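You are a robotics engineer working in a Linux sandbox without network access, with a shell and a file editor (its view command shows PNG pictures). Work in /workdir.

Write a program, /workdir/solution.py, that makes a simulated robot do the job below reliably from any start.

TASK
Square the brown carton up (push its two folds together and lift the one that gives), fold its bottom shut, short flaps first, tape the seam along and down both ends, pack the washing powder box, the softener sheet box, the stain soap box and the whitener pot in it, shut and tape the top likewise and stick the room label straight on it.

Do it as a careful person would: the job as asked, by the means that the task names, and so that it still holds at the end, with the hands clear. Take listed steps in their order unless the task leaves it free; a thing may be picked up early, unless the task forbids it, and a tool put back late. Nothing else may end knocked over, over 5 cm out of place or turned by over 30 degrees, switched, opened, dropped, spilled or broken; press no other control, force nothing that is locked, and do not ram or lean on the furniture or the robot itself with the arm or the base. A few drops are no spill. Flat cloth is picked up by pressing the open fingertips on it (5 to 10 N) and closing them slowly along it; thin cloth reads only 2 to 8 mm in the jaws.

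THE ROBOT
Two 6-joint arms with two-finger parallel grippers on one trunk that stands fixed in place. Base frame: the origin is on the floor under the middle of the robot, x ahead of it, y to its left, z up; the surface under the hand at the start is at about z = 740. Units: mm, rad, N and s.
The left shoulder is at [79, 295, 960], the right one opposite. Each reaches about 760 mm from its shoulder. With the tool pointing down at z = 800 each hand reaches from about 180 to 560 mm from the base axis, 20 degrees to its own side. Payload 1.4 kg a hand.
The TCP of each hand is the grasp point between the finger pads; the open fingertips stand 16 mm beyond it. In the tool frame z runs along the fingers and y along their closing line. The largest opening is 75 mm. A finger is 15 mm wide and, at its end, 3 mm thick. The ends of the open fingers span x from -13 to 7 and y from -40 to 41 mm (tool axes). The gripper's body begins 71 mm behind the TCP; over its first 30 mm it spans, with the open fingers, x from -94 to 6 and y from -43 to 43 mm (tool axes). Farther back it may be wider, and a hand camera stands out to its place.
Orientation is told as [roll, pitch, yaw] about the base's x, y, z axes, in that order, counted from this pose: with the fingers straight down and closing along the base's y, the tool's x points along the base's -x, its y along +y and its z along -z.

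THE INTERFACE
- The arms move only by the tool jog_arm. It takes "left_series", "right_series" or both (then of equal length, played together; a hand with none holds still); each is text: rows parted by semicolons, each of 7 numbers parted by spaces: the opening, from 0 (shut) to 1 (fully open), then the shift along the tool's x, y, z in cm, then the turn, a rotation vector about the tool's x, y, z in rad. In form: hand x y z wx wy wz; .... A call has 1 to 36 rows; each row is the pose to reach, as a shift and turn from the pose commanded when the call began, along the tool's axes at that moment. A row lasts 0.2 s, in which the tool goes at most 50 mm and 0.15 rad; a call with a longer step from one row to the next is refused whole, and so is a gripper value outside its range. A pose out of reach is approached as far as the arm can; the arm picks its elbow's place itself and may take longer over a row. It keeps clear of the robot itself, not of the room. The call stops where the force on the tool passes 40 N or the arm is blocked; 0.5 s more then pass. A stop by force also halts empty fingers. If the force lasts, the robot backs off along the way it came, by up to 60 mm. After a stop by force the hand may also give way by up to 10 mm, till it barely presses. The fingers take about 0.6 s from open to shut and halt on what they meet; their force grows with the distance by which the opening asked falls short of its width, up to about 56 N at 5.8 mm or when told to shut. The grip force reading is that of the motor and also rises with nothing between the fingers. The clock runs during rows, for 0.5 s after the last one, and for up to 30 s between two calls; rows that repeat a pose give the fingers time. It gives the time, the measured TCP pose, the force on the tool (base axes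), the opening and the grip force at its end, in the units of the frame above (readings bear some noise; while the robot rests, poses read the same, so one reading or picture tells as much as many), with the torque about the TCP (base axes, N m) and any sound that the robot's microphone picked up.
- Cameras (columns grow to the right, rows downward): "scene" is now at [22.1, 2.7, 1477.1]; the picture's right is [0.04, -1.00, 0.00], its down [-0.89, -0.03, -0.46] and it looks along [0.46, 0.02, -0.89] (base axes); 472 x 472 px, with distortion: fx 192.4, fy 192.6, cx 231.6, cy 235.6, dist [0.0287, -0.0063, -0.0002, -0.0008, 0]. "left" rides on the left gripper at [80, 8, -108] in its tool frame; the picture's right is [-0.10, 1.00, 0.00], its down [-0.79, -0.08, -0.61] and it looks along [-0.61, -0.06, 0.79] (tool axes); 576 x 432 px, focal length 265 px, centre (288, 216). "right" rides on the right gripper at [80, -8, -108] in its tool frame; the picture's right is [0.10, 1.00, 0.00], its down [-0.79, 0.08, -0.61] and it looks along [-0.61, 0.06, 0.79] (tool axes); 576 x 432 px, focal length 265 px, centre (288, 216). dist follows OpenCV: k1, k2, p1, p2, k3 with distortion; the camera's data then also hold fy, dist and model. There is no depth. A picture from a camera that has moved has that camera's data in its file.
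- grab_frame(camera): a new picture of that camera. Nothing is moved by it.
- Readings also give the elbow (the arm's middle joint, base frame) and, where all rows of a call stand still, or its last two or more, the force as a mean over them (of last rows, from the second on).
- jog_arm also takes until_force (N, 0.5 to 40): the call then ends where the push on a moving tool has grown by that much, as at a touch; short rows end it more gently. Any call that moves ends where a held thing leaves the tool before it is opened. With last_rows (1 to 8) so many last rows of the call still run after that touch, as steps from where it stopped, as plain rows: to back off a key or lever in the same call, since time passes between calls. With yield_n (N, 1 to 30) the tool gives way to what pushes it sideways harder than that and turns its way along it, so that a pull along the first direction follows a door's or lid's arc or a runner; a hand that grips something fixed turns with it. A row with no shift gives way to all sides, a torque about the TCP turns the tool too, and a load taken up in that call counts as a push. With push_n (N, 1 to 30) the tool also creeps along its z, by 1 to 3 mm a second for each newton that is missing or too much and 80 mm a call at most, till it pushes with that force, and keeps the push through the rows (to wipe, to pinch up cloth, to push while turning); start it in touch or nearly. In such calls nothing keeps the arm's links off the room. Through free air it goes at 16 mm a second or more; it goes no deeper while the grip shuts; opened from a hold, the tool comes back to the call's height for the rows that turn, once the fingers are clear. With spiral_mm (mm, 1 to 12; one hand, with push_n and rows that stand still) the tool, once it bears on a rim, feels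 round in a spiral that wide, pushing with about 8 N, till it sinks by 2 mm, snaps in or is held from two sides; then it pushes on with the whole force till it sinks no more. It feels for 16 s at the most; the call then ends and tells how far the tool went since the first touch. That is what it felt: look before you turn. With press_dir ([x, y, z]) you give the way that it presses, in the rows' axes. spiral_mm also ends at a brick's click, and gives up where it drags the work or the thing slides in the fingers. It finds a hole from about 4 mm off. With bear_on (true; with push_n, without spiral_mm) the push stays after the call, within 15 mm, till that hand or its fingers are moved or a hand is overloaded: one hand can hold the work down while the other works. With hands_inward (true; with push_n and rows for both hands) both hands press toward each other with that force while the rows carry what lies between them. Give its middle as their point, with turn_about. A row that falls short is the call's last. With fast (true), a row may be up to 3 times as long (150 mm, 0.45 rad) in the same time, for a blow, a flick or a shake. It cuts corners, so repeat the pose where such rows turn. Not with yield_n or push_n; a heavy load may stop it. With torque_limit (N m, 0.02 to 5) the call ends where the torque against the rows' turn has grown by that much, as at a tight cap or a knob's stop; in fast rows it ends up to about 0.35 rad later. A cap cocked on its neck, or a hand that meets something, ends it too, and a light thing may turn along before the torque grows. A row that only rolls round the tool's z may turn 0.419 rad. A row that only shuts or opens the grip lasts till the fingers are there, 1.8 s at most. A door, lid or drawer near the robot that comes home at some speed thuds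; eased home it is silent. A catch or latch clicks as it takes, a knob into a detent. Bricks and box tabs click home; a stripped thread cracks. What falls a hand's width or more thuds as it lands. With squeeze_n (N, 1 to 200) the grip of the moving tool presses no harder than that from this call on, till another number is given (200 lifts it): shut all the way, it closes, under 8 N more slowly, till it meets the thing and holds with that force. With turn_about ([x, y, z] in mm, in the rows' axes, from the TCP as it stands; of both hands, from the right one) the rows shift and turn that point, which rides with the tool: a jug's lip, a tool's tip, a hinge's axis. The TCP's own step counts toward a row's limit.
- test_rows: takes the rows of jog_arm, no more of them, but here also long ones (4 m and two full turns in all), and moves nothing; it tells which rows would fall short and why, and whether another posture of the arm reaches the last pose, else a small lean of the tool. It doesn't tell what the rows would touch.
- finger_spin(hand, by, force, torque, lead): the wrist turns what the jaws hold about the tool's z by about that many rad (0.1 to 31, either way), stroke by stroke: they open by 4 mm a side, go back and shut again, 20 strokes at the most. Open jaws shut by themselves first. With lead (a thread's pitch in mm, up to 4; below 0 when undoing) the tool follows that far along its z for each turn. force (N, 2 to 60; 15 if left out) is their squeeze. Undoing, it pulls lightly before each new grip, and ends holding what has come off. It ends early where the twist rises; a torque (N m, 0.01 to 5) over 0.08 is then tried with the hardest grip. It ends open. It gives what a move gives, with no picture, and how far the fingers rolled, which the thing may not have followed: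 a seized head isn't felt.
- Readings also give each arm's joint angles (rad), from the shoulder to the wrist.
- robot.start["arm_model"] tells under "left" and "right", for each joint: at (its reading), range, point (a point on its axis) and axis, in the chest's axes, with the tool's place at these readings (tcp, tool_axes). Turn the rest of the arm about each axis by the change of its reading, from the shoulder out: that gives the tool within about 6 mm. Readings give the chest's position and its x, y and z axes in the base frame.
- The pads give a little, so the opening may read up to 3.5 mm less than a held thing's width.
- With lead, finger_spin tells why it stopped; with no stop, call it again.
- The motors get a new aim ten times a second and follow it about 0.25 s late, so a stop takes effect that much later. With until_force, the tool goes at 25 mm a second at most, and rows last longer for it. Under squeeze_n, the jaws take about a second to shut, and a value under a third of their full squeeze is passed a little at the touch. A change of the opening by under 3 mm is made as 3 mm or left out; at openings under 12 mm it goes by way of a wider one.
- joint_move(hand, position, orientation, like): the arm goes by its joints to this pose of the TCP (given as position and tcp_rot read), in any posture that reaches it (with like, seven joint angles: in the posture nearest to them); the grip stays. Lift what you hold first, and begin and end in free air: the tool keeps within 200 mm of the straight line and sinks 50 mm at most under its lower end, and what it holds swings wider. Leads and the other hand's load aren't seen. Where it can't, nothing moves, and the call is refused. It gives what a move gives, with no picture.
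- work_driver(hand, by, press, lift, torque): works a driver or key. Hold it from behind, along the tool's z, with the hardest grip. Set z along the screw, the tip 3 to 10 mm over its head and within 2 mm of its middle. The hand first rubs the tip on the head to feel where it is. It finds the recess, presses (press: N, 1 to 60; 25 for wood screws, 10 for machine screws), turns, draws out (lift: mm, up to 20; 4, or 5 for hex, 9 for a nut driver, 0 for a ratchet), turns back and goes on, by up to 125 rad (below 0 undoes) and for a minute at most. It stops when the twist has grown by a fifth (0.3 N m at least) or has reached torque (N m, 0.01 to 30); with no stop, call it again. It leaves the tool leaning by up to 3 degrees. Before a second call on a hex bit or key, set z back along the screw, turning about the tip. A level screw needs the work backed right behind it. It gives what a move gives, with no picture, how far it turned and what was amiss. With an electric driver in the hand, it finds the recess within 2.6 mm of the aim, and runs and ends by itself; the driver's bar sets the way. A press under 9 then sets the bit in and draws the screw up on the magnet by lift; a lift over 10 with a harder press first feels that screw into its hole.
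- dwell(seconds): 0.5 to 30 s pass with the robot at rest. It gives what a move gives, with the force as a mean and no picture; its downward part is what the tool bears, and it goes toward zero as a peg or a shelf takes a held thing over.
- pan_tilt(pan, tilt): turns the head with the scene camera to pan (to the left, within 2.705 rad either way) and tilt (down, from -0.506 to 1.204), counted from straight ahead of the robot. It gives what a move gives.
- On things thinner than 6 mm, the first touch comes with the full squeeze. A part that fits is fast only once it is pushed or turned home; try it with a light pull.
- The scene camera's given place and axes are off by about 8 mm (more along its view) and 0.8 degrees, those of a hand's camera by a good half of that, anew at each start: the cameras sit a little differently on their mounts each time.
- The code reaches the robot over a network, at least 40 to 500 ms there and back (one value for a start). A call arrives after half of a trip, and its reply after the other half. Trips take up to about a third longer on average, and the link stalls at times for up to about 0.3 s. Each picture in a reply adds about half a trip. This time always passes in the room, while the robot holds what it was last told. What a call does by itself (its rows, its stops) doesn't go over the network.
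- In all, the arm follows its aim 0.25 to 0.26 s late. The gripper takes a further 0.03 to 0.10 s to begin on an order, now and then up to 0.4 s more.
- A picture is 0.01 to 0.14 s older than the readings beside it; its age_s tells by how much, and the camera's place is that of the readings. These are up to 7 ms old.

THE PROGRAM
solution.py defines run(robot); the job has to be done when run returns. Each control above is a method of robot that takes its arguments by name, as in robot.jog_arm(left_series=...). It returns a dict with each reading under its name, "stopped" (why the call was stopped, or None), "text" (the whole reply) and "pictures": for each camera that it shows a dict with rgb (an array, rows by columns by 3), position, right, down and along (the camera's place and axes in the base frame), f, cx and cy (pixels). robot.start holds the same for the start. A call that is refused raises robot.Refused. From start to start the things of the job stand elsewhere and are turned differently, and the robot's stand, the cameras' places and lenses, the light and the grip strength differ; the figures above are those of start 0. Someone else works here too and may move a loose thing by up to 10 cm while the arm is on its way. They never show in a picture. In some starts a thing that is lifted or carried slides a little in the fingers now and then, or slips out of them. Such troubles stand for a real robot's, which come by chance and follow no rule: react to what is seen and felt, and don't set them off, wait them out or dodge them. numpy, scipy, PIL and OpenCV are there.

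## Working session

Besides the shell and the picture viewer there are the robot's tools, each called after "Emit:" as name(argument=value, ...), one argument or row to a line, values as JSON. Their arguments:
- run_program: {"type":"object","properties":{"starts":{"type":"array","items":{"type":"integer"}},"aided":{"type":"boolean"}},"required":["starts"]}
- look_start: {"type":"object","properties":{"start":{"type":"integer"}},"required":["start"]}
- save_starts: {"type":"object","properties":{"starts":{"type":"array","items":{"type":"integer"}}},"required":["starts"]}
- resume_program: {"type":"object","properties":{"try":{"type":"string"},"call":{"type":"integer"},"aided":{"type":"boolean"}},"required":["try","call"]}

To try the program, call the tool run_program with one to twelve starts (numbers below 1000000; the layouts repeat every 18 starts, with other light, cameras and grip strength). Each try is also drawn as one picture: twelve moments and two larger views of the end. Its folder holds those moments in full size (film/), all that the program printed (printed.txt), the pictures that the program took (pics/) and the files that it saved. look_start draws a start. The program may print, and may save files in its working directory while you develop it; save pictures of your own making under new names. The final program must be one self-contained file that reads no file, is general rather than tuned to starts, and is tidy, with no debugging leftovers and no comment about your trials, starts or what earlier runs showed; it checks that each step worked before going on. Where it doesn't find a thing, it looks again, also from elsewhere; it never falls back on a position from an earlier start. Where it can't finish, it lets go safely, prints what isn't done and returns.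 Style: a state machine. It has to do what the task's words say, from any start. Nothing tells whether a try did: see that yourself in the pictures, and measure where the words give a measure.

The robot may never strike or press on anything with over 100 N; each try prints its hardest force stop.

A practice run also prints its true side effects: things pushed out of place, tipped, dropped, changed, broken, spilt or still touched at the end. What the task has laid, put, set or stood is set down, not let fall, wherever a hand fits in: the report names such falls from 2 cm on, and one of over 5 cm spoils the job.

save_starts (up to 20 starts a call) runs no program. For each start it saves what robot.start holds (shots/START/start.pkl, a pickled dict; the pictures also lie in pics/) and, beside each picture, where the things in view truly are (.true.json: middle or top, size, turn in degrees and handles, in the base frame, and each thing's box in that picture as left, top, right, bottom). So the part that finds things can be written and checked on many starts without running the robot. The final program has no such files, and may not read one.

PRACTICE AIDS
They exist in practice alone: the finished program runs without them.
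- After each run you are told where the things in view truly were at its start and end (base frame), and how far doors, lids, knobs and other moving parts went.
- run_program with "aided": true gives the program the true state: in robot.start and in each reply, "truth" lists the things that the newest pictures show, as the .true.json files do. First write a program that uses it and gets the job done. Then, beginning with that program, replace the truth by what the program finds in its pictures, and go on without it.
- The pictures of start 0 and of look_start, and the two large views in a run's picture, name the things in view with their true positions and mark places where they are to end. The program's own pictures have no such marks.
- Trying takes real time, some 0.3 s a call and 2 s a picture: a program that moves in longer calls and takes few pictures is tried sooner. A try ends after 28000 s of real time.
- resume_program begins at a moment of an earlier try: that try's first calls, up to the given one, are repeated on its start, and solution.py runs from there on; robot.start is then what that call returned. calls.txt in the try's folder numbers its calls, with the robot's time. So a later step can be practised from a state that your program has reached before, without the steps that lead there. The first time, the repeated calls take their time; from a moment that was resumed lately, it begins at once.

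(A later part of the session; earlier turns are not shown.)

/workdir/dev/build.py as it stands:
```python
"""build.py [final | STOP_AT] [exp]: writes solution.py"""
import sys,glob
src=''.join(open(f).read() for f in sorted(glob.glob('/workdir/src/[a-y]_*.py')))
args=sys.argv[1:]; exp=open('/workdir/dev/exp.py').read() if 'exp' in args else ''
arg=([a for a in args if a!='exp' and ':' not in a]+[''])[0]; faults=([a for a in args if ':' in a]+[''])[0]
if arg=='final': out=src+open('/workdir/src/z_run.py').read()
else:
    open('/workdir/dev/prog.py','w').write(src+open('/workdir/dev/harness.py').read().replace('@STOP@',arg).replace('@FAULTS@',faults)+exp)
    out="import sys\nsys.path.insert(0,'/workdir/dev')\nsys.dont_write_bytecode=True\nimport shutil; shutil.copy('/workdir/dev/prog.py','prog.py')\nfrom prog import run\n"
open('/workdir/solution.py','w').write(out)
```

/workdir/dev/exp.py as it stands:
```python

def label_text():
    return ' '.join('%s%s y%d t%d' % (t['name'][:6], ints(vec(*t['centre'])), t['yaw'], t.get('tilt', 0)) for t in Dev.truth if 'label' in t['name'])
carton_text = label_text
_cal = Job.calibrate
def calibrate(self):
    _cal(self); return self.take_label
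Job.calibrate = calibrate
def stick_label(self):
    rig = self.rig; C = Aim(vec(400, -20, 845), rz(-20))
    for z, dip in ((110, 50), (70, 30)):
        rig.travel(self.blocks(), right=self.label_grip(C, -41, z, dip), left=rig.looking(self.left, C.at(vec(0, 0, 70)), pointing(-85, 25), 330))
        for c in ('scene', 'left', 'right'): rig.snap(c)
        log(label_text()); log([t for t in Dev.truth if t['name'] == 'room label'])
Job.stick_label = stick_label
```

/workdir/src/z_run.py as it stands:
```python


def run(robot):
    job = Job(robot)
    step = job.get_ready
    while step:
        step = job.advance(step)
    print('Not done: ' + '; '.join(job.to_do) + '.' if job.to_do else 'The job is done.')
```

View /workdir/tmp/o.png

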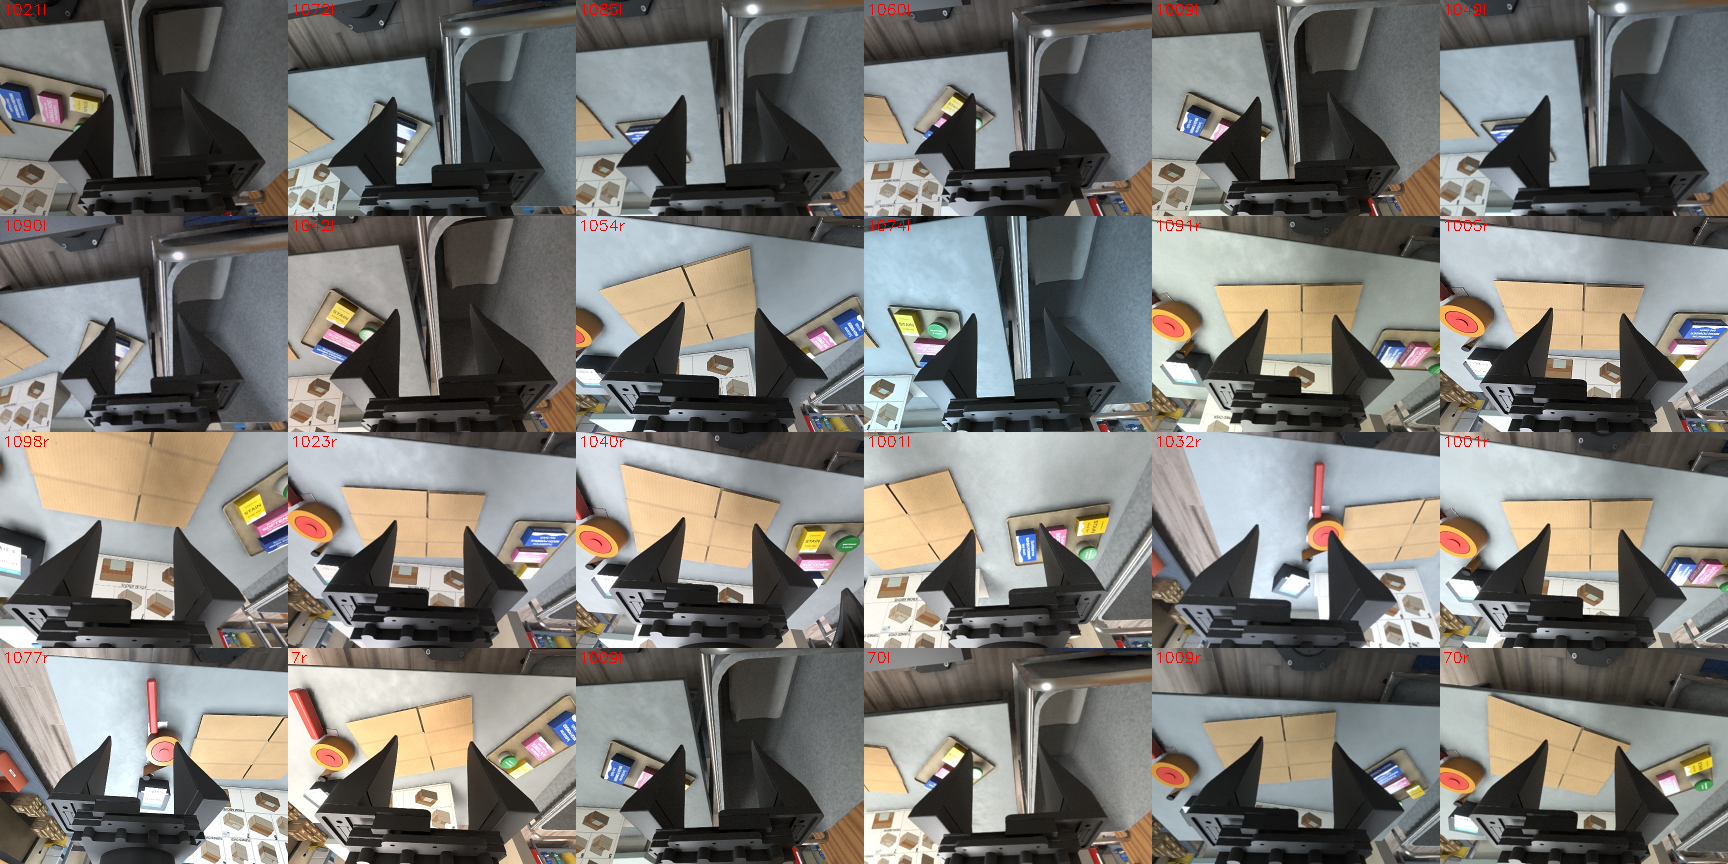

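```bash
cd /workdir && ls runs/134_start64/pics | grep png | tail -24 | tr '\n' ' '; echo; ls runs/134_start68/pics | grep png | tail -30 | tr '\n' ' '; python dev/build.py && echo built
```

```text
461_scene.png 468_left.png 469_scene.png 512_scene.png 546_scene.png 548_scene.png 549_scene.png 551_right.png 557_right.png 561_right.png 599_scene.png 634_scene.png 636_right.png 648_scene.png 649_scene.png 652_right.png 659_right.png 672_scene.png 677_scene.png 682_scene.png 687_scene.png 692_scene.png 697_scene.png 702_scene.png 
608_scene.png 642_scene.png 644_right.png 657_scene.png 658_scene.png 660_right.png 672_scene.png 673_scene.png 675_right.png 677_right.png 683_scene.png 684_scene.png 686_right.png 688_right.png 694_scene.png 695_scene.png 697_right.png 699_right.png 705_scene.png 706_scene.png 708_right.png 710_right.png 716_scene.png 717_scene.png 719_right.png 721_right.png 727_scene.png 728_scene.png 730_right.png 732_right.png built
```

Emit:
run_program(
  starts=[54,57,60,64,68],
  aided=true,
)

```text
start 54: the program ran to its end; ended at 1312 s after 696 calls; force stops 0; side effects: none; picture: runs/140_start54/film.png
truly, at the start (base frame, mm): brown carton middle [308.0, -19.0, 742.0], turned -90.0 degrees; washing powder box middle [401.0, 391.0, 760.0], turned 145.0 degrees; brown carton inside top [266.0, -19.0, 818.0], turned -90.0 degrees; softener sheet box middle [352.0, 321.0, 757.0], turned 145.0 degrees; stain soap box middle [335.0, 222.0, 757.0], turned 145.0 degrees; whitener pot middle [264.0, 271.0, 764.0], turned 145.0 degrees; room label middle [550.0, -365.0, 815.0], turned -108.0 degrees; brown carton left bottom flap middle [226.0, 17.0, 748.0], turned to 0.0 degrees (shut 90.0, open 0.0); brown carton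 left wall middle [308.0, 16.0, 748.0], turned to 2.0 degrees (shut 90.0, open 0.0); brown carton front bottom flap middle [222.0, -18.0, 742.0], turned to 0.0 degrees (shut 90.0, open 0.0); brown carton left top flap middle [391.0, 16.0, 748.0], turned to 0.0 degrees (shut 90.0, open 0.0); brown carton front top flap middle [395.0, -19.0, 742.0], turned to 0.0 degrees (shut 90.0, open 0.0); brown carton back wall middle [307.0, -169.0, 751.0], turned to 178.0 degrees (shut 90.0, open 0.0); brown carton back bottom flap middle [221.0, -168.0, 751.0], turned to 0.0 degrees (shut 90.0, open 0.0); goods tray middle [350.0, 319.0, 746.0], turned 145.0 degrees; brown carton back top flap middle [394.0, -169.0, 751.0], turned to 0.0 degrees (shut 90.0, open 0.0)
truly, at the end (base frame, mm): brown carton middle [444.0, 53.0, 790.0], turned -28.0 degrees; washing powder box middle [414.0, 23.0, 763.0], turned 152.0 degrees; softener sheet box middle [380.0, -40.0, 759.0], turned 156.0 degrees; stain soap box middle [382.0, -37.0, 785.0], turned -114.0 degrees; whitener pot middle [413.0, 24.0, 799.0], turned 175.0 degrees; room label middle [425.0, 14.0, 840.0], turned -119.0 degrees; red tape gun middle [320.0, -384.0, 769.0], turned -26.0 degrees; goods tray middle [350.0, 319.0, 746.0], turned 145.0 degrees; label feeder middle [575.0, -373.0, 777.0], turned -108.0 degrees
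truly, parts that move: brown carton left bottom flap turns from 90 (shut) to 0 (open) degrees: 0 at the start, -18.9 to 157.9 on the way, 89.7 at the end; brown carton left wall turns from 90 (shut) to 0 (open) degrees: 2 at the start, 2 to 135 on the way, 87.4 at the end; brown carton front bottom flap turns from 90 (shut) to 0 (open) degrees: 0 at the start, -13.1 to 90.5 on the way, 90 at the end; brown carton left top flap turns from 90 (shut) to 0 (open) degrees: 0 at the start, -99.5 to 100.4 on the way, 90 at the end; brown carton front top flap turns from 90 (shut) to 0 (open) degrees: 0 at the start, -3.5 to 90.4 on the way, 90.3 at the end; brown carton back wall turns from 90 (shut) to 0 (open) degrees: 178 at the start, 45 to 178 on the way, 92.6 at the end; brown carton back bottom flap turns from 90 (shut) to 0 (open) degrees: 0 at the start, -2.5 to 90.4 on the way, 90 at the end; brown carton back top flap turns from 90 (shut) to 0 (open) degrees: 0 at the start, 0 to 90.3 on the way, 90.2 at the end
stick_label: the right hand cannot reach [329.  74. 938.]
back_off@670 press_label@675 end@696 clock 1311 real 1632 F(444,53,790) y-28 t90 room l[425,14,840] y-119 t0 [840,840] TODO 0

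start 57: the program ran to its end; ended at 914 s after 448 calls; force stops 0; side effects: none; picture: runs/140_start57/film.png
truly, at the start (base frame, mm): washing powder box middle [410.0, 239.0, 760.0], turned 102.0 degrees; brown carton inside top [335.0, -33.0, 818.0], turned -86.0 degrees; softener sheet box middle [327.0, 221.0, 757.0], turned 102.0 degrees; stain soap box middle [247.0, 159.0, 757.0], turned 102.0 degrees; whitener pot middle [229.0, 243.0, 764.0], turned 102.0 degrees; room label middle [620.0, -360.0, 815.0], turned -88.0 degrees; brown carton back bottom flap middle [300.0, -186.0, 751.0], turned to 0.0 degrees (shut 90.0, open 0.0); brown carton back wall middle [386.0, -180.0, 751.0], turned to 178.0 degrees (shut 90.0, open 0.0); brown carton front bottom flap middle [291.0, -36.0, 742.0], turned to 0.0 degrees (shut 90.0, open 0.0); brown carton left bottom flap middle [293.0, -1.0, 748.0], turned to 0.0 degrees (shut 90.0, open 0.0); brown carton left wall middle [375.0, 4.0, 748.0], turned to 2.0 degrees (shut 90.0, open 0.0); brown carton back top flap middle [473.0, -175.0, 751.0], turned to 0.0 degrees (shut 90.0, open 0.0); brown carton front top flap middle [463.0, -25.0, 742.0], turned to 0.0 degrees (shut 90.0, open 0.0); brown carton left top flap middle [457.0, 9.0, 748.0], turned to 0.0 degrees (shut 90.0, open 0.0); red tape gun middle [395.0, -366.0, 769.0], turned -12.0 degrees; goods tray middle [324.0, 220.0, 746.0], turned 102.0 degrees
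truly, at the end (base frame, mm): brown carton middle [432.0, 68.0, 790.0], turned -18.0 degrees; washing powder box middle [410.0, 33.0, 763.0], turned 162.0 degrees; brown carton inside top [409.0, -5.0, 748.0], turned -18.0 degrees; softener sheet box middle [391.0, -35.0, 759.0], turned 163.0 degrees; stain soap box middle [247.0, 159.0, 757.0], turned 102.0 degrees; whitener pot middle [229.0, 243.0, 764.0], turned 102.0 degrees; room label middle [620.0, -360.0, 815.0], turned -88.0 degrees; red tape gun middle [396.0, -472.0, 769.0], turned 59.0 degrees; goods tray middle [324.0, 220.0, 746.0], turned 102.0 degrees; brown carton back top flap middle [392.0, -80.0, 876.0], turned to 1.1 degrees (shut 90.0, open 0.0)
truly, parts that move: brown carton back bottom flap turns from 90 (shut) to 0 (open) degrees: 0 at the start, -2 to 90.4 on the way, 90.2 at the end; brown carton back wall turns from 90 (shut) to 0 (open) degrees: 178 at the start, 45 to 178 on the way, 92.6 at the end; brown carton front bottom flap turns from 90 (shut) to 0 (open) degrees: 0 at the start, -13 to 90.5 on the way, 90.3 at the end; brown carton left bottom flap turns from 90 (shut) to 0 (open) degrees: 0 at the start, -18.8 to 156.2 on the way, 90 at the end; brown carton left wall turns from 90 (shut) to 0 (open) degrees: 2 at the start, 2 to 135 on the way, 87.4 at the end; brown carton back top flap turns from 90 (shut) to 0 (open) degrees: 0 at the start, 0 to 4.3 on the way, 1.1 at the end; brown carton front top flap turns from 90 (shut) to 0 (open) degrees: 0 at the start, -3 to 3.5 on the way, -0.7 at the end; brown carton left top flap turns from 90 (shut) to 0 (open) degrees: 0 at the start, -96.4 to 0.7 on the way, -54.3 at the end
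pick_good: the stain soap box is out of reach
pick_good: the stain soap box is out of reach
pick_good: the stain soap box is out of reach
pick_good: the stain soap box is out of reach
pick_good: the stain soap box is out of reach
pick_good: the stain soap box is out of reach
pick_good: the stain soap box is out of reach
back_off@440 give_up@444 end@448 clock 914 real 996 F(432,68,790) y-18 t90  TODO 4

start 60: the program ran to its end; ended at 1507 s after 793 calls; force stops 0; side effects: kit carton front top is still touched; kit gun is still touched; picture: runs/140_start60/film.png
truly, at the start (base frame, mm): brown carton middle [427.0, 5.0, 742.0], turned -79.0 degrees; washing powder box middle [561.0, 439.0, 760.0], turned 159.0 degrees; brown carton inside top [386.0, -3.0, 818.0], turned -79.0 degrees; softener sheet box middle [530.0, 360.0, 757.0], turned 159.0 degrees; stain soap box middle [537.0, 259.0, 757.0], turned 159.0 degrees; whitener pot middle [457.0, 290.0, 764.0], turned 159.0 degrees; room label middle [658.0, -393.0, 815.0], turned -113.0 degrees; brown carton front bottom flap middle [343.0, -12.0, 742.0], turned to 0.0 degrees (shut 90.0, open 0.0); brown carton left bottom flap middle [340.0, 23.0, 748.0], turned to 0.0 degrees (shut 90.0, open 0.0); brown carton back bottom flap middle [373.0, -159.0, 751.0], turned to 0.0 degrees (shut 90.0, open 0.0); brown carton left wall middle [420.0, 40.0, 748.0], turned to 2.0 degrees (shut 90.0, open 0.0); brown carton back wall middle [457.0, -142.0, 751.0], turned to 178.0 degrees (shut 90.0, open 0.0); brown carton left top flap middle [501.0, 56.0, 748.0], turned to 0.0 degrees (shut 90.0, open 0.0); brown carton front top flap middle [512.0, 23.0, 742.0], turned to 0.0 degrees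 (shut 90.0, open 0.0); brown carton back top flap middle [542.0, -124.0, 751.0], turned to 0.0 degrees (shut 90.0, open 0.0); red tape gun middle [399.0, -333.0, 769.0], turned 8.0 degrees
truly, at the end (base frame, mm): brown carton middle [436.0, -95.0, 790.0], turned -51.0 degrees; washing powder box middle [385.0, -91.0, 763.0], turned 127.0 degrees; softener sheet box middle [337.0, -156.0, 759.0], turned 118.0 degrees; stain soap box middle [337.0, -150.0, 785.0], turned -153.0 degrees; whitener pot middle [389.0, -99.0, 798.0], turned 127.0 degrees; room label middle [658.0, -393.0, 815.0], turned -113.0 degrees; brown carton front top flap middle [425.0, -104.0, 874.0], turned to 21.5 degrees (shut 90.0, open 0.0); red tape gun middle [447.0, -191.0, 953.0], turned -92.0 degrees; brown carton left top flap middle [330.0, -86.0, 835.0], turned to 88.0 degrees (shut 90.0, open 0.0); brown carton back top flap middle [343.0, -170.0, 854.0], turned to 66.1 degrees (shut 90.0, open 0.0); brown carton right top flap middle [429.0, -209.0, 808.0], turned to 133.1 degrees (shut 90.0, open 0.0); brown carton left wall middle [306.0, -57.0, 790.0], turned to 89.6 degrees (shut 90.0, open 0.0); brown carton front bottom flap middle [406.0, -119.0, 742.0], turned to 90.0 degrees (shut 90.0, open 0.0); brown carton right wall middle [446.0, -231.0, 790.0], turned to 89.6 degrees (shut 90.0, open 0.0); brown carton back wall middle [316.0, -192.0, 790.0], turned to 90.4 degrees (shut 90.0, open 0.0); brown carton left bottom flap middle [330.0, -86.0, 745.0], turned to 89.7 degrees (shut 90.0, open 0.0)
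truly, parts that move: brown carton front bottom flap turns from 90 (shut) to 0 (open) degrees: 0 at the start, -13.4 to 90.5 on the way, 90 at the end; brown carton left bottom flap turns from 90 (shut) to 0 (open) degrees: 0 at the start, -19 to 145.2 on the way, 89.7 at the end; brown carton back bottom flap turns from 90 (shut) to 0 (open) degrees: 0 at the start, -2.2 to 90.5 on the way, 90 at the end; brown carton left wall turns from 90 (shut) to 0 (open) degrees: 2 at the start, 2 to 135 on the way, 89.6 at the end; brown carton back wall turns from 90 (shut) to 0 (open) degrees: 178 at the start, 45 to 178 on the way, 90.4 at the end; brown carton left top flap turns from 90 (shut) to 0 (open) degrees: 0 at the start, -100.2 to 116.2 on the way, 88 at the end; brown carton front top flap turns from 90 (shut) to 0 (open) degrees: 0 at the start, -10.5 to 32.4 on the way, 21.5 at the end; brown carton back top flap turns from 90 (shut) to 0 (open) degrees: 0 at the start, 0 to 90.4 on the way, 66.1 at the end
pick_good: the stain soap box is out of reach
pick_good: the stain soap box is not where it was
pick_good: the stain soap box is not where it was
pick_good: the stain soap box is not where it was
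tape_far_end: the tape does not stick
tape_seam: something is in the way of a hand
tape_seam: the left hand cannot reach [ 407. -148.  880.]
back_off: the left hand cannot reach [ 407. -111.  904.]
back_off: the left hand cannot reach [ 407. -111.  904.]
back_off: the left hand cannot reach [ 407. -111.  904.]
back_off: the left hand cannot reach [ 407. -111.  904.]
back_off: the left hand cannot reach [ 407. -111.  904.]
back_off: the left hand cannot reach [ 407. -111.  904.]
back_off: the left hand cannot reach [ 407. -111.  904.]
give_up: the left hand cannot reach [ 405. -113.  902.]
give_up: the left hand cannot reach [ 405. -113.  902.]
give_up: the left hand cannot reach [ 405. -113.  902.]
give_up: the left hand cannot reach [ 405. -113.  902.]
give_up: the left hand cannot reach [ 405. -113.  902.]
give_up: the left hand cannot reach [ 405. -113.  902.]
give_up: the left hand cannot reach [ 405. -113.  902.]
give_up@793 give_up@793 end@793 clock 1507 real 1874 mid(376,-143,790) y-51 t90 btf=66 fBf=90 ftf=21 lBf=89 ltf=88 lw=89 rtf=133 TODO 2

start 64: the program ran to its end; ended at 1874 s after 945 calls; force stops 0; side effects: none; picture: runs/140_start64/film.png
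truly, at the start (base frame, mm): brown carton middle [440.0, -88.0, 742.0], turned -70.0 degrees; washing powder box middle [458.0, 327.0, 760.0], turned -125.0 degrees; brown carton inside top [401.0, -102.0, 818.0], turned -70.0 degrees; softener sheet box middle [528.0, 278.0, 757.0], turned -125.0 degrees; stain soap box middle [627.0, 260.0, 757.0], turned -125.0 degrees; whitener pot middle [577.0, 190.0, 764.0], turned -125.0 degrees; room label middle [722.0, -501.0, 815.0], turned -92.0 degrees; brown carton left bottom flap middle [351.0, -84.0, 748.0], turned to 0.0 degrees (shut 90.0, open 0.0); brown carton front bottom flap middle [359.0, -118.0, 742.0], turned to 0.0 degrees (shut 90.0, open 0.0); brown carton left wall middle [428.0, -55.0, 748.0], turned to 2.0 degrees (shut 90.0, open 0.0); brown carton back bottom flap middle [412.0, -258.0, 751.0], turned to 0.0 degrees (shut 90.0, open 0.0); brown carton back wall middle [493.0, -228.0, 751.0], turned to 178.0 degrees (shut 90.0, open 0.0); brown carton left top flap middle [505.0, -26.0, 748.0], turned to 0.0 degrees (shut 90.0, open 0.0); brown carton front top flap middle [521.0, -57.0, 742.0], turned to 0.0 degrees (shut 90.0, open 0.0); brown carton back top flap middle [574.0, -198.0, 751.0], turned to 0.0 degrees (shut 90.0, open 0.0); goods tray middle [530.0, 276.0, 746.0], turned -125.0 degrees
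truly, at the end (base frame, mm): brown carton middle [438.0, 106.0, 791.0], turned -14.0 degrees; washing powder box middle [431.0, 58.0, 764.0], turned 161.0 degrees; softener sheet box middle [423.0, -16.0, 760.0], turned 169.0 degrees; stain soap box middle [436.0, -22.0, 786.0], turned -103.0 degrees; whitener pot middle [432.0, 47.0, 800.0], turned -126.0 degrees; room label middle [722.0, -501.0, 815.0], turned -92.0 degrees; red tape gun middle [379.0, -487.0, 769.0], turned 48.0 degrees; brown carton front top flap middle [439.0, 106.0, 877.0], turned to -1.1 degrees (shut 90.0, open 0.0); goods tray middle [530.0, 276.0, 746.0], turned -125.0 degrees
truly, parts that move: brown carton left bottom flap turns from 90 (shut) to 0 (open) degrees: 0 at the start, -18 to 155.4 on the way, 89.7 at the end; brown carton front bottom flap turns from 90 (shut) to 0 (open) degrees: 0 at the start, -13.3 to 90.5 on the way, 89.7 at the end; brown carton left wall turns from 90 (shut) to 0 (open) degrees: 2 at the start, 2 to 135 on the way, 88.7 at the end; brown carton back bottom flap turns from 90 (shut) to 0 (open) degrees: 0 at the start, -2.1 to 90.6 on the way, 89.7 at the end; brown carton back wall turns from 90 (shut) to 0 (open) degrees: 178 at the start, 45 to 178 on the way, 91.3 at the end; brown carton left top flap turns from 90 (shut) to 0 (open) degrees: 0 at the start, -100.6 to 145.1 on the way, 86.5 at the end; brown carton front top flap turns from 90 (shut) to 0 (open) degrees: 0 at the start, -4.8 to 9.7 on the way, -1.1 at the end; brown carton back top flap turns from 90 (shut) to 0 (open) degrees: 0 at the start, -9 to 4.4 on the way, 1.3 at the end
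fold_right_top_flap: something is in the way of a hand
fold_right_top_flap: something is in the way of a hand
fold_right_top_flap: something is in the way of a hand
fold_right_top_flap: something is in the way of a hand
fold_right_top_flap: something is in the way of a hand
fold_right_top_flap: something is in the way of a hand
fold_right_top_flap: something is in the way of a hand
back_off@937 give_up@941 end@945 clock 1874 real 2387 F(438,106,791) y-14 t90  TODO 3

start 68: the program ran to its end; ended at 1170 s after 686 calls; force stops 0; side effects: none; picture: runs/140_start68/film.png
truly, at the start (base frame, mm): brown carton middle [407.0, -31.0, 742.0], turned -95.0 degrees; washing powder box middle [547.0, 277.0, 760.0], turned 100.0 degrees; brown carton inside top [365.0, -28.0, 818.0], turned -95.0 degrees; softener sheet box middle [463.0, 263.0, 757.0], turned 100.0 degrees; stain soap box middle [381.0, 204.0, 757.0], turned 100.0 degrees; whitener pot middle [366.0, 289.0, 764.0], turned 100.0 degrees; room label middle [619.0, -370.0, 815.0], turned -90.0 degrees; red tape gun middle [416.0, -380.0, 769.0], turned 0.0 degrees; brown carton right bottom flap middle [308.0, -208.0, 744.0], turned to -0.0 degrees (shut 90.0, open 0.0); brown carton right wall middle [390.0, -216.0, 744.0], turned to 2.0 degrees (shut 90.0, open 0.0); brown carton back bottom flap middle [307.0, -173.0, 751.0], turned to 0.0 degrees (shut 90.0, open 0.0); brown carton back wall middle [393.0, -181.0, 751.0], turned to 178.0 degrees (shut 90.0, open 0.0); brown carton back top flap middle [479.0, -188.0, 751.0], turned to 0.0 degrees (shut 90.0, open 0.0); goods tray middle [460.0, 262.0, 746.0], turned 100.0 degrees; label feeder middle [645.0, -370.0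, 777.0], turned -90.0 degrees
truly, at the end (base frame, mm): brown carton middle [431.0, 74.0, 790.0], turned -22.0 degrees; washing powder box middle [414.0, 38.0, 763.0], turned 158.0 degrees; brown carton inside top [403.0, 2.0, 748.0], turned -22.0 degrees; softener sheet box middle [386.0, -26.0, 760.0], turned 159.0 degrees; stain soap box middle [384.0, -20.0, 786.0], turned 68.0 degrees; whitener pot middle [411.0, 39.0, 799.0], turned 96.0 degrees; room label middle [421.0, 31.0, 840.0], turned -112.0 degrees; red tape gun middle [411.0, -378.0, 769.0], turned 1.0 degrees; goods tray middle [460.0, 262.0, 746.0], turned 100.0 degrees
truly, parts that move: brown carton right bottom flap turns from 90 (shut) to 0 (open) degrees: -0 at the start, -0 to 153 on the way, 89.7 at the end; brown carton right wall turns from 90 (shut) to 0 (open) degrees: 2 at the start, 2 to 135 on the way, 87.8 at the end; brown carton back bottom flap turns from 90 (shut) to 0 (open) degrees: 0 at the start, -1.5 to 90.4 on the way, 90 at the end; brown carton back wall turns from 90 (shut) to 0 (open) degrees: 178 at the start, 45 to 178 on the way, 92.2 at the end; brown carton back top flap turns from 90 (shut) to 0 (open) degrees: 0 at the start, 0 to 90.3 on the way, 90.2 at the end; brown carton left wall turns from 90 (shut) to 0 (open) degrees: 2 at the start, 2 to 135 on the way, 87.8 at the end; brown carton left bottom flap turns from 90 (shut) to 0 (open) degrees: 0 at the start, -18.2 to 153.6 on the way, 89.7 at the end; brown carton front bottom flap turns from 90 (shut) to 0 (open) degrees: 0 at the start, -13.7 to 90.4 on the way, 90 at the end
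stick_label@641 press_label@663 end@684 clock 1170 real 1472 F(431,74,790) y-22 t90 room l[421,31,840] y-112 t0 [839,840] TODO 0
```

```bash
cd /workdir && cat tmp/ar.py; cat runs/140_start60/marks.txt | fold -w 220; echo; cat runs/140_start64/marks.txt | tr ' ' '\n' | sed -n 38,75p | tr '\n' ' '
```

```text
import sys,re
r,a,b=sys.argv[1],int(sys.argv[2]),int(sys.argv[3]); n=0
for l in open('/workdir/runs/%s/log.txt'%r):
    m=re.match(r'(?:== |  # )?(\d+) ',l)
    if m: n=int(m.group(1))
    if a<=n<=b and "['taken']" not in l and not l.startswith('   fit see_good'):
        l=re.sub(r' ?\b[a-z][Bt]f=-?\d+','',l) if len(sys.argv)<5 else l
        l=re.sub(r' [FBLR]\(-?\d+,-?\d+,-?\d+\)','',l)
        print(l.rstrip()[:200])
get_ready@0 survey@6 calibrate@9 survey@33 place_flat@36 calibrate@60 survey@92 slide_gun_aside@95 survey@107 place_flat@110 open_carton@118 take_tube@142 stand_up@147 square_up@149 fold_short_flaps@159 fold_long_flaps@2
07 take_gun@221 tape_far_end@231 tape_seam@252 tape_near_end@281 lay_gun_down@300 after_taping@306 tip_over@306 check_turn@327 turn_upright@328 bend_near_flap_out@335 pick_good@353 stow_good@367 check_good@376 pick_good@
379 stow_good@387 check_good@396 pick_good@399 back_off@406 check_good@409 pick_good@412 back_off@419 check_good@423 pick_good@426 back_off@433 check_good@437 pick_good@440 back_off@447 check_good@451 pick_good@454 stow_
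good@469 check_good@479 pick_good@482 stow_good@491 check_good@500 hold_far_flap@503 fold_short_top_flaps@512 fold_right_top_flap@557 fold_left_top_flap@575 take_gun@592 tape_far_end@603 back_off@653 lay_gun_down@656 aft
er_taping@661 take_gun@661 tape_far_end@673 tape_seam@700 back_off@722 lay_gun_down@727 after_taping@733 take_gun@733 tape_far_end@743 tape_seam@769 back_off@790 back_off@790 back_off@790 back_off@790 back_off@790 back_o
ff@790 back_off@790 give_up@790 give_up@793 give_up@793 give_up@793 give_up@793 give_up@793 give_up@793
check_good@439 hold_far_flap@442 fold_short_top_flaps@452 fold_right_top_flap@497 back_off@511 hold_long_flap@515 fold_short_top_flaps@524 fold_right_top_flap@568 back_off@581 hold_long_flap@585 fold_short_top_flaps@594 fold_right_top_flap@639 back_off@652 hold_long_flap@656 fold_short_top_flaps@665 fold_right_top_flap@709 back_off@721 hold_long_flap@725 fold_short_top_flaps@734 fold_right_top_flap@781 back_off@795 hold_long_flap@799 fold_short_top_flaps@808 fold_right_top_flap@853 back_off@866 hold_long_flap@870 fold_short_top_flaps@879 fold_right_top_flap@924 back_off@937 give_up@941
```

```bash
cd /workdir && python tmp/ar.py 140_start60 500 602 x | sed 's/ lBf=[0-9]*//; s/ fBf=[0-9]*//; s/ bBf=[0-9]*//; s/ rBf=[0-9]*//' | cut -c1-190
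```

```text
500 stow_good:2133 l[380,7,994] e[0,-2,-3] r1 w60 F9 mid(410,-25,790) y-17 t90 ltf=-57 lw=89 rtf=-2
== 500 check_good clock 1014
501 look_into:2009 l[321,13,1018] e[0,0,-5] r0 w75 F5 mid(410,-25,790) y-17 t90 ltf=-57 lw=89 rtf=-2
   fit see_carto:1358 [ 0.6  0.   0.1  0.  -0.3] 92 / 138 mid(410,-25,790) y-17 t90 ltf=-57 lw=89 rtf=-2
   seen [413.6 -14.8 792. ] yaw -15.4 corner 90.0 [-66,0,0,0] wash[411,12,763]y162t0 soft[392,-54,760]y164t0 stai[382,-49,786]y-108t0 whit[411,11,799]y162t0
== 503 hold_far_flap clock 1016
   fit see_carto:1358 [-3.3 -0.2  0.3 -0. ] 58 / 77 mid(410,-25,790) y-17 t90 ltf=-57 lw=89
   seen [410.3 -15.  792. ] yaw -15.2 corner 90.0 [-66,0,0,0] wash[411,12,763]y162t0 soft[392,-54,760]y164t0 stai[382,-49,786]y-108t0 whit[411,11,799]y162t0
506 pinch_far:1378 r[533,-33,968] e[-1,0,0] r0 w60 F12 mid(410,-25,790) y-17 t90 lw=89 rtf=-2
507 pinch_far:1379 r[526,-33,914] e[-1,-2,1] r1 w60 F3 mid(410,-25,790) y-17 t90 lw=89 rtf=-2
508 pinch_far:1380 r[522,-30,885] e[-1,0,2] r1 w60 F2 mid(410,-25,790) y-17 t90 lw=89 rtf=-2
509 pinch_fla:1384 r[526,-29,886] e[4,1,3] r1 w2 F4 mid(408,-23,790) y-17 t90 lw=89 rtf=-7
510 look_into:2009 l[319,14,1024] e[0,1,1] r0 w75 F11 mid(408,-23,790) y-17 t90 ltf=-57 lw=89 rtf=-7
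   fit see_carto:1358 [ 0.7  2.3 -0.6  0.  -0.5] 80 / 121 mid(408,-23,790) y-17 t90 ltf=-57 lw=89 rtf=-7
   seen [411.  -12.7 792. ] yaw -15.8 corner 90.0 [-67,0,0,0] wash[409,14,763]y162t0 soft[390,-52,760]y164t0 stai[380,-47,786]y-108t0 whit[409,12,799]y161t0
== 512 fold_short_top_flaps clock 1034
513 fold_near:1497 l[233,82,899] e[0,1,-3] r1 w1 F6 mid(408,-23,790) y-17 t90 ltf=-57 lw=89 rtf=-7
514 work_agai:1490 r[527,-29,886] e[1,0,1] r0 w2 F11 l[231,86,859] e[-4,5,-1] r1 w1 F4 mid(408,-22,790) y-17 t90 ltf=-57 lw=89 rtf=-8
515 work_agai:1490 r[530,-29,886] e[3,1,0] r1 w2 F9 l[257,75,873] e[-8,5,7] r1 w1 F10 mid(412,-22,790) y-17 t90 ltf=-44 lw=89 rtf=-7
516 work_agai:1490 r[530,-29,886] e[3,1,0] r1 w2 F5 l[278,69,887] e[-9,4,9] r2 w1 F6 mid(412,-22,790) y-17 t90 ltf=-26 lw=89 rtf=-7
517 work_agai:1490 r[530,-29,886] e[3,1,0] r1 w2 F4 l[312,58,887] e[7,-3,4] r1 w1 F5 mid(412,-22,790) y-17 t90 lw=89 rtf=-7
518 work_agai:1490 r[530,-29,886] e[3,1,0] r1 w2 F3 l[304,62,885] e[5,-2,2] r0 w30 F5 mid(412,-22,790) y-17 t90 ltf=6 lw=89 rtf=-7
519 work_agai:1490 r[529,-28,886] e[3,1,0] r1 w2 F2 l[304,63,879] e[5,-1,3] r1 w60 F5 mid(412,-22,790) y-17 t90 ltf=18 lw=89 rtf=-7
520 work_agai:1490 r[529,-28,886] e[3,1,0] r1 w2 F2 l[310,63,872] e[6,-1,4] r1 w75 F5 mid(412,-22,790) y-17 t90 ltf=28 lw=89 rtf=-7
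521 work_agai:1490 r[529,-28,886] e[3,1,0] r1 w2 F5 l[319,60,863] e[6,0,2] r1 w75 F7 mid(412,-22,790) y-17 t90 ltf=40 lw=89 rtf=-7
522 work_agai:1490 r[529,-28,886] e[2,1,0] r1 w2 F8 l[328,57,854] e[6,0,3] r2 w75 F7 mid(412,-22,790) y-17 t90 ltf=53 lw=89 rtf=-7
523 work_agai:1490 r[530,-29,887] e[4,1,1] r1 w2 F10 l[333,56,839] e[5,2,2] r1 w75 F6 mid(412,-22,790) y-17 t90 ltf=68 lw=89 rtf=-7
524 work_agai:1490 r[530,-29,886] e[4,1,0] r1 w2 F10 l[336,54,826] e[6,1,3] r2 w75 F6 mid(412,-22,790) y-17 t90 ltf=83 lw=89 rtf=-7
525 work_agai:1490 r[530,-29,887] e[4,1,1] r1 w2 F7 l[335,54,814] e[2,2,-1] r1 w65 F7 mid(412,-22,790) y-17 t90 ltf=97 lw=89 rtf=-7
526 work_agai:1490 r[530,-29,886] e[4,1,0] r1 w2 F7 l[334,54,814] e[-4,3,-6] r1 w53 F7 mid(412,-22,790) y-17 t90 ltf=102 lw=89 rtf=-7
527 work_agai:1490 r[530,-29,886] e[4,1,0] r1 w2 F7 l[334,54,816] e[-8,4,-8] r2 w53 F5 mid(412,-22,790) y-17 t90 ltf=100 lw=89 rtf=-7
528 fold_near:1499 l[334,54,813] e[0,0,-3] r1 w53 F7 r[531,-28,886] e[0,0,0] r1 w2 F12 mid(412,-22,790) y-17 t90 ltf=104 lw=89 rtf=-7
529 let_go_of:1405 r[529,-29,884] e[-1,-1,-1] r0 w30 F2 mid(412,-22,790) y-17 t90 ltf=104 lw=89 rtf=-5
530 let_go_of:1406 r[525,-93,926] e[5,-4,-2] r1 w30 F3 mid(412,-21,790) y-17 t90 ltf=104 lw=89 rtf=-5
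531 fold_far_:1511 r[550,-72,905] e[-1,-1,1] r0 w1 F10 mid(412,-21,790) y-17 t90 ltf=104 lw=89 rtf=-5
532 work_agai:1490 l[333,54,810] e[-1,0,-2] r1 w53 F6 r[531,-68,896] e[0,-1,-6] r1 w1 F11 mid(412,-22,790) y-17 t90 ltf=107 lw=89 rtf=-3
533 work_agai:1490 l[335,54,810] e[1,0,-3] r0 w53 F8 r[507,-63,896] e[-4,-1,-9] r2 w1 F11 mid(411,-22,790) y-18 t90 ltf=108 lw=89 rtf=11
534 work_agai:1490 l[335,55,810] e[1,1,-3] r0 w54 F4 r[490,-63,891] e[-5,-4,-13] r2 w1 F11 mid(408,-24,790) y-19 t90 ltf=107 lw=89 rtf=22
535 work_agai:1490 l[334,56,810] e[0,2,-3] r1 w54 F4 r[481,-64,888] e[-1,-9,-11] r2 w1 F5 mid(406,-25,790) y-21 t90 ltf=108 lw=89 rtf=27
536 work_agai:1490 l[333,56,809] e[-1,2,-3] r1 w54 F1 r[471,-64,884] e[0,-12,-6] r2 w1 F9 mid(404,-26,790) y-22 t90 ltf=108 lw=89 rtf=35
537 work_agai:1490 l[333,56,809] e[-1,2,-4] r1 w54 F6 r[460,-60,873] e[-3,-9,-4] r2 w1 F8 mid(404,-26,790) y-22 t90 ltf=108 lw=89 rtf=50
538 work_agai:1490 l[332,56,809] e[-2,2,-4] r1 w54 F5 r[453,-58,858] e[-9,-3,-4] r2 w1 F9 mid(404,-26,790) y-22 t90 ltf=108 lw=89 rtf=66
539 work_agai:1490 l[331,55,808] e[-3,1,-4] r1 w54 F6 r[466,-63,847] e[-11,0,-4] r2 w25 F10 mid(403,-26,790) y-22 t90 ltf=109 lw=89 rtf=78
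  # 540 ['stopped in row 2 (left hand): the held thing left the tool; the commanded pose is now the measured one']
541 work_agai:1490 l[330,56,805] e[-1,0,-4] r1 w53 F6 r[504,-77,854] e[-3,-1,1] r1 w75 F7 mid(403,-26,790) y-22 t90 ltf=113 lw=89 rtf=71
542 work_agai:1490 l[329,56,804] e[-2,0,-5] r1 w53 F7 r[501,-76,844] e[-1,1,-5] r1 w75 F11 mid(403,-26,790) y-22 t90 ltf=114 lw=89 rtf=88
543 work_agai:1490 l[329,56,803] e[-3,0,-5] r1 w53 F6 r[503,-76,833] e[3,2,-2] r1 w75 F10 mid(403,-26,790) y-22 t90 ltf=115 lw=89 rtf=106
544 work_agai:1490 l[328,56,802] e[-4,1,-6] r1 w54 F7 r[505,-77,825] e[4,4,6] r1 w75 F7 mid(403,-26,790) y-22 t90 ltf=116 lw=89 rtf=120
545 work_agai:1490 l[328,56,803] e[-3,1,-6] r1 w54 F7 r[510,-79,818] e[12,3,5] r3 w75 F9 mid(403,-26,790) y-22 t90 ltf=116 lw=89 rtf=136
546 work_agai:1490 l[328,54,803] e[-3,-2,-6] r1 w53 F5 r[501,-78,809] e[10,4,2] r2 w55 F9 mid(405,-28,790) y-21 t90 ltf=116 lw=89 rtf=140
547 work_agai:1490 l[330,55,803] e[-2,-1,-5] r1 w53 F6 r[493,-79,804] e[2,6,-2] r1 w40 F9 mid(406,-27,790) y-20 t90 ltf=116 lw=89 rtf=138
548 work_agai:1490 l[330,54,804] e[-1,-2,-4] r1 w53 F5 r[491,-77,807] e[-6,8,-2] r2 w41 F12 mid(406,-28,790) y-20 t90 ltf=115 lw=89 rtf=135
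549 work_agai:1490 l[330,54,804] e[-1,-1,-4] r1 w53 F6 r[496,-80,810] e[-9,9,2] r2 w24 F10 mid(405,-27,790) y-20 t90 ltf=115 lw=89 rtf=149
550 work_agai:1490 l[330,54,803] e[-1,-1,-5] r1 w53 F6 r[497,-80,810] e[-13,10,3] r3 w24 F13 mid(405,-27,790) y-20 t90 ltf=115 lw=89 rtf=149
551 leave_sho:1517 dwell  mid(405,-27,790) y-20 t90 ltf=115 lw=89 rtf=149
552 leave_sho:1518 l[336,51,815] e[3,-3,-1] r1 w75 F4 r[500,-81,817] e[-3,1,1] r1 w74 F4 mid(405,-27,790) y-20 t90 ltf=95 lw=89 rtf=125
553 leave_sho:1520 l[358,16,938] e[-1,-1,-2] r0 w2 F5 r[473,-42,932] e[-2,1,-8] r1 w2 F7 mid(405,-28,790) y-20 t90 ltf=69 lw=89 rtf=89
554 stand_bac:1248 joint_move
555 stand_bac:1248 joint_move
   fit see_carto:1358 [-12.5  -5.1  -4.    0. ] 56 / 64 mid(405,-28,790) y-20 t90 ltf=69 lw=89 rtf=89
   seen [404.2 -18.2 792. ] yaw -19.8 corner 90.0 [58,90,0,0] wash[408,9,763]y159t0 soft[386,-56,760]y161t0 stai[376,-51,786]y-110t0 whit[407,8,799]y159t0
== 557 fold_right_top_flap clock 1100
558 fold_righ:2168 l[370,73,942] e[-1,1,2] r0 w64 F10 r[334,-109,902] e[0,-1,0] r1 w2 F6 mid(405,-28,790) y-20 t90 ltf=69 lw=89 rtf=89
559 fold_righ:2169 l[365,76,891] e[-6,4,1] r1 w64 F3 mid(405,-28,790) y-20 t90 ltf=69 lw=89 rtf=89
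560 fold_righ:2170 l[369,72,873] e[-1,1,3] r0 w64 F3 mid(405,-28,790) y-20 t90 ltf=69 lw=89 rtf=89
561 fold_righ:2170 l[369,73,847] e[-3,1,-3] r1 w64 F4 mid(405,-28,790) y-20 t90 ltf=76 lw=89 rtf=88
562 fold_righ:2170 l[370,73,833] e[-3,2,-3] r1 w64 F6 mid(405,-28,790) y-20 t90 ltf=92 lw=89 rtf=88
563 pinch_fla:1384 l[371,73,834] e[-2,2,-2] r1 w3 F8 mid(404,-30,790) y-20 t90 ltf=87 lw=89 rtf=88
564 work_agai:1490 l[370,73,834] e[0,0,0] r1 w3 F10 r[337,-87,895] e[-5,0,-5] r1 w2 F5 mid(404,-30,790) y-20 t90 ltf=87 lw=89 rtf=88
565 work_agai:1490 l[370,72,834] e[-1,0,0] r1 w3 F6 r[346,-77,898] e[-4,-2,-5] r1 w2 F9 mid(404,-30,791) y-20 t90 btf=7 ltf=87 lw=89 rtf=88
566 work_agai:1490 l[370,71,834] e[-1,-1,0] r1 w3 F10 r[353,-63,905] e[0,0,1] r1 w2 F11 mid(404,-29,791) y-20 t90 btf=18 ltf=87 lw=89 rtf=88
567 work_agai:1490 l[370,71,834] e[-1,-1,0] r1 w3 F5 r[356,-54,896] e[1,-1,1] r1 w2 F12 mid(404,-29,791) y-20 t90 btf=28 ltf=87 lw=89 rtf=88
568 work_agai:1490 l[370,72,834] e[-1,-1,0] r1 w3 F4 r[360,-42,886] e[2,0,2] r1 w2 F9 mid(404,-29,790) y-20 t90 btf=43 ltf=87 lw=89 rtf=88
569 work_agai:1490 l[369,71,834] e[-1,-1,0] r1 w3 F1 r[363,-33,873] e[4,0,4] r1 w2 F9 mid(404,-29,790) y-20 t90 btf=59 ltf=87 lw=89 rtf=88
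570 work_agai:1490 l[370,73,834] e[-1,0,0] r1 w3 F2 r[365,-27,859] e[6,1,6] r2 w2 F8 mid(404,-29,790) y-20 t90 btf=74 ltf=88 lw=89 rtf=88
571 work_agai:1490 l[370,73,834] e[0,0,0] r1 w3 F3 r[363,-25,844] e[4,1,5] r1 w2 F8 mid(404,-29,790) y-20 t90 btf=90 ltf=90 lw=89 rtf=90
572 work_agai:1490 l[370,73,834] e[0,0,0] r1 w3 F11 r[356,-29,841] e[-1,4,2] r1 w2 F12 mid(404,-29,790) y-20 t90 btf=90 ltf=90 lw=89 rtf=90
573 work_agai:1490 l[370,72,834] e[0,-1,0] r1 w3 F9 r[356,-34,838] e[-3,4,-1] r1 w2 F18 mid(404,-29,790) y-20 t90 btf=90 ltf=90 lw=89 rtf=90
574 fold_righ:2175 l[372,84,835] e[2,12,1] r3 w45 F5 mid(402,-36,790) y-19 t90 btf=90 ltf=91 lw=89 rtf=91
575 fold_righ:2176 l[378,77,934] e[8,5,-4] r2 w45 F3 mid(402,-36,790) y-19 t90 btf=90 ltf=90 lw=89 rtf=90
== 575 fold_left_top_flap clock 1126
576 fold_left:2194 l[405,95,897] e[-2,0,-5] r1 w1 F7 mid(402,-36,790) y-19 t90 btf=90 ltf=90 lw=89 rtf=90
577 work_agai:1490 r[355,-34,837] e[-1,1,0] r1 w2 F17 l[395,74,895] e[-4,0,-5] r1 w1 F7 mid(402,-36,790) y-19 t90 btf=90 ltf=90 lw=89 rtf=90
578 work_agai:1490 r[359,-30,840] e[2,5,2] r1 w2 F15 l[391,61,900] e[-5,-2,-3] r2 w1 F8 mid(402,-36,790) y-19 t90 btf=90 ltf=90 lw=89 rtf=90
579 work_agai:1490 r[359,-29,840] e[2,6,2] r1 w2 F15 l[391,54,898] e[-6,-3,-4] r2 w0 F5 mid(402,-36,790) y-19 t90 btf=90 ftf=6 ltf=90 lw=89 rtf=90
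580 work_agai:1490 r[357,-30,840] e[1,5,2] r1 w2 F10 l[390,49,892] e[-5,1,-6] r2 w0 F7 mid(402,-36,790) y-19 t90 btf=90 ftf=10 ltf=90 lw=89 rtf=90
581 work_agai:1490 r[355,-30,839] e[-2,5,2] r1 w2 F10 l[392,45,881] e[2,11,-8] r3 w0 F10 mid(401,-36,790) y-19 t90 btf=90 ftf=17 ltf=90 lw=89 rtf=90
582 work_agai:1490 r[355,-30,839] e[-2,5,1] r1 w2 F9 l[382,35,877] e[0,8,-13] r3 w0 F10 mid(395,-50,790) y-18 t90 btf=90 ftf=14 ltf=90 lw=89 rtf=90
583 work_agai:1490 r[351,-34,837] e[-5,1,-1] r1 w2 F13 l[382,32,866] e[3,16,-15] r5 w0 F10 mid(394,-55,790) y-18 t90 btf=90 ftf=14 ltf=90 lw=89 rtf=90
584 work_agai:1490 r[351,-34,837] e[-5,1,-1] r1 w2 F13 l[381,33,860] e[7,25,-24] r7 w0 F13 mid(393,-55,790) y-18 t90 btf=90 ftf=14 ltf=90 lw=89 rtf=90
585 work_agai:1490 r[353,-38,838] e[-4,-3,0] r1 w2 F15 l[382,28,858] e[14,33,-18] r8 w0 F17 mid(393,-60,790) y-19 t90 btf=90 ftf=16 ltf=90 lw=89 rtf=90
586 work_agai:1490 r[353,-38,838] e[-4,-3,0] r1 w2 F15 l[380,22,855] e[16,38,-19] r9 w0 F20 mid(393,-60,790) y-19 t90 btf=90 ftf=30 ltf=90 lw=89 rtf=90
587 work_agai:1490 r[354,-41,836] e[-2,-6,-1] r1 w2 F17 l[383,13,855] e[23,33,-8] r9 w0 F23 mid(394,-69,790) y-20 t90 btf=90 ftf=31 ltf=90 lw=89 rtf=90
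588 work_agai:1490 r[355,-42,836] e[-2,-7,-1] r1 w2 F16 l[383,11,854] e[28,35,-3] r9 w0 F26 mid(394,-71,790) y-21 t90 btf=90 ftf=32 ltf=90 lw=89 rtf=90
589 leave_lon:1576 dwell  mid(394,-71,790) y-21 t90 btf=90 ftf=32 ltf=90 lw=89 rtf=90
590 leave_lon:1577 l[406,76,927] e[5,2,-3] r2 w1 F4 r[342,-102,934] e[4,-1,4] r2 w2 F4 mid(385,-82,790) y-21 t90 btf=52 ftf=15 ltf=87 lw=89 rtf=88
   fit see_carto:1358 [-16.1 -48.    0.1   0. ] 59 / 79 mid(385,-82,790) y-21 t90 btf=52 ftf=15 ltf=87 lw=89 rtf=88
   seen [385.5 -73.6 792. ] yaw -19.7 corner 90.0 [90,90,52,52] wash[389,-43,763]y158t0 soft[366,-107,760]y160t0 stai[356,-102,786]y-111t0 whit[389,-44,799]y158t0
   fit see_carto:1358 [-15.6 -48.    0.1   0. ] 56 / 73 mid(385,-82,790) y-21 t90 btf=52 ftf=15 ltf=87 lw=89 rtf=88
   seen [386.1 -73.6 792. ] yaw -19.7 corner 90.0 [90,90,52,52] wash[389,-43,763]y158t0 soft[366,-107,760]y160t0 stai[356,-102,786]y-111t0 whit[389,-44,799]y158t0
== 592 take_gun clock 1158
   fit see_gun:1587 [ 393.9 -430.3   52.5] 85 / 122 mid(385,-82,790) y-21 t90 btf=52 ftf=15 ltf=87 lw=89 rtf=88
   fit see_carto:1358 [ 0.5 -0.3  0.1  0. ] 63 / 73 mid(385,-82,790) y-21 t90 btf=52 ftf=15 ltf=87 lw=89 rtf=88
   seen [386.6 -73.9 792. ] yaw -19.6 corner 90.0 [90,90,52,52] wash[389,-43,763]y158t0 soft[366,-107,760]y160t0 stai[356,-102,786]y-111t0 whit[389,-44,799]y158t0
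596 grip_gun:1610 r[381,-475,822] e[0,0,1] r0 w75 F3 mid(385,-82,790) y-21 t90 btf=52 ftf=15 ltf=87 lw=89
   fit see_gun:1587 [ 395.1 -434.7   52.9] 198 / 308 mid(385,-82,790) y-21 t90 btf=52 ftf=15 ltf=87 lw=89
598 grip_gun:1615 r[381,-476,773] e[-2,3,2] r1 w60 F3 mid(385,-82,790) y-21 t90 btf=52 ftf=15 ltf=87 lw=89
599 grip_gun:1616 r[380,-478,747] e[-2,2,1] r0 w60 F3 mid(385,-82,790) y-21 t90 ftf=15 ltf=87 lw=89
600 grip_gun:1616 r[383,-480,745] e[-1,1,0] r0 w60 F7 mid(385,-82,790) y-21 t90 ftf=15 ltf=87 lw=89
601 grip_gun:1617 r[384,-482,746] e[0,-1,1] r1 w22 F4 mid(385,-82,790) y-21 t90 ftf=15 ltf=87 lw=89
   fit see_hold:1649 [ 1.1  0.7  1.4 -0.3  0.8 -0.3] 125 / 240 mid(385,-82,790) y-21 t90 ftf=15 ltf=87 lw=89
```

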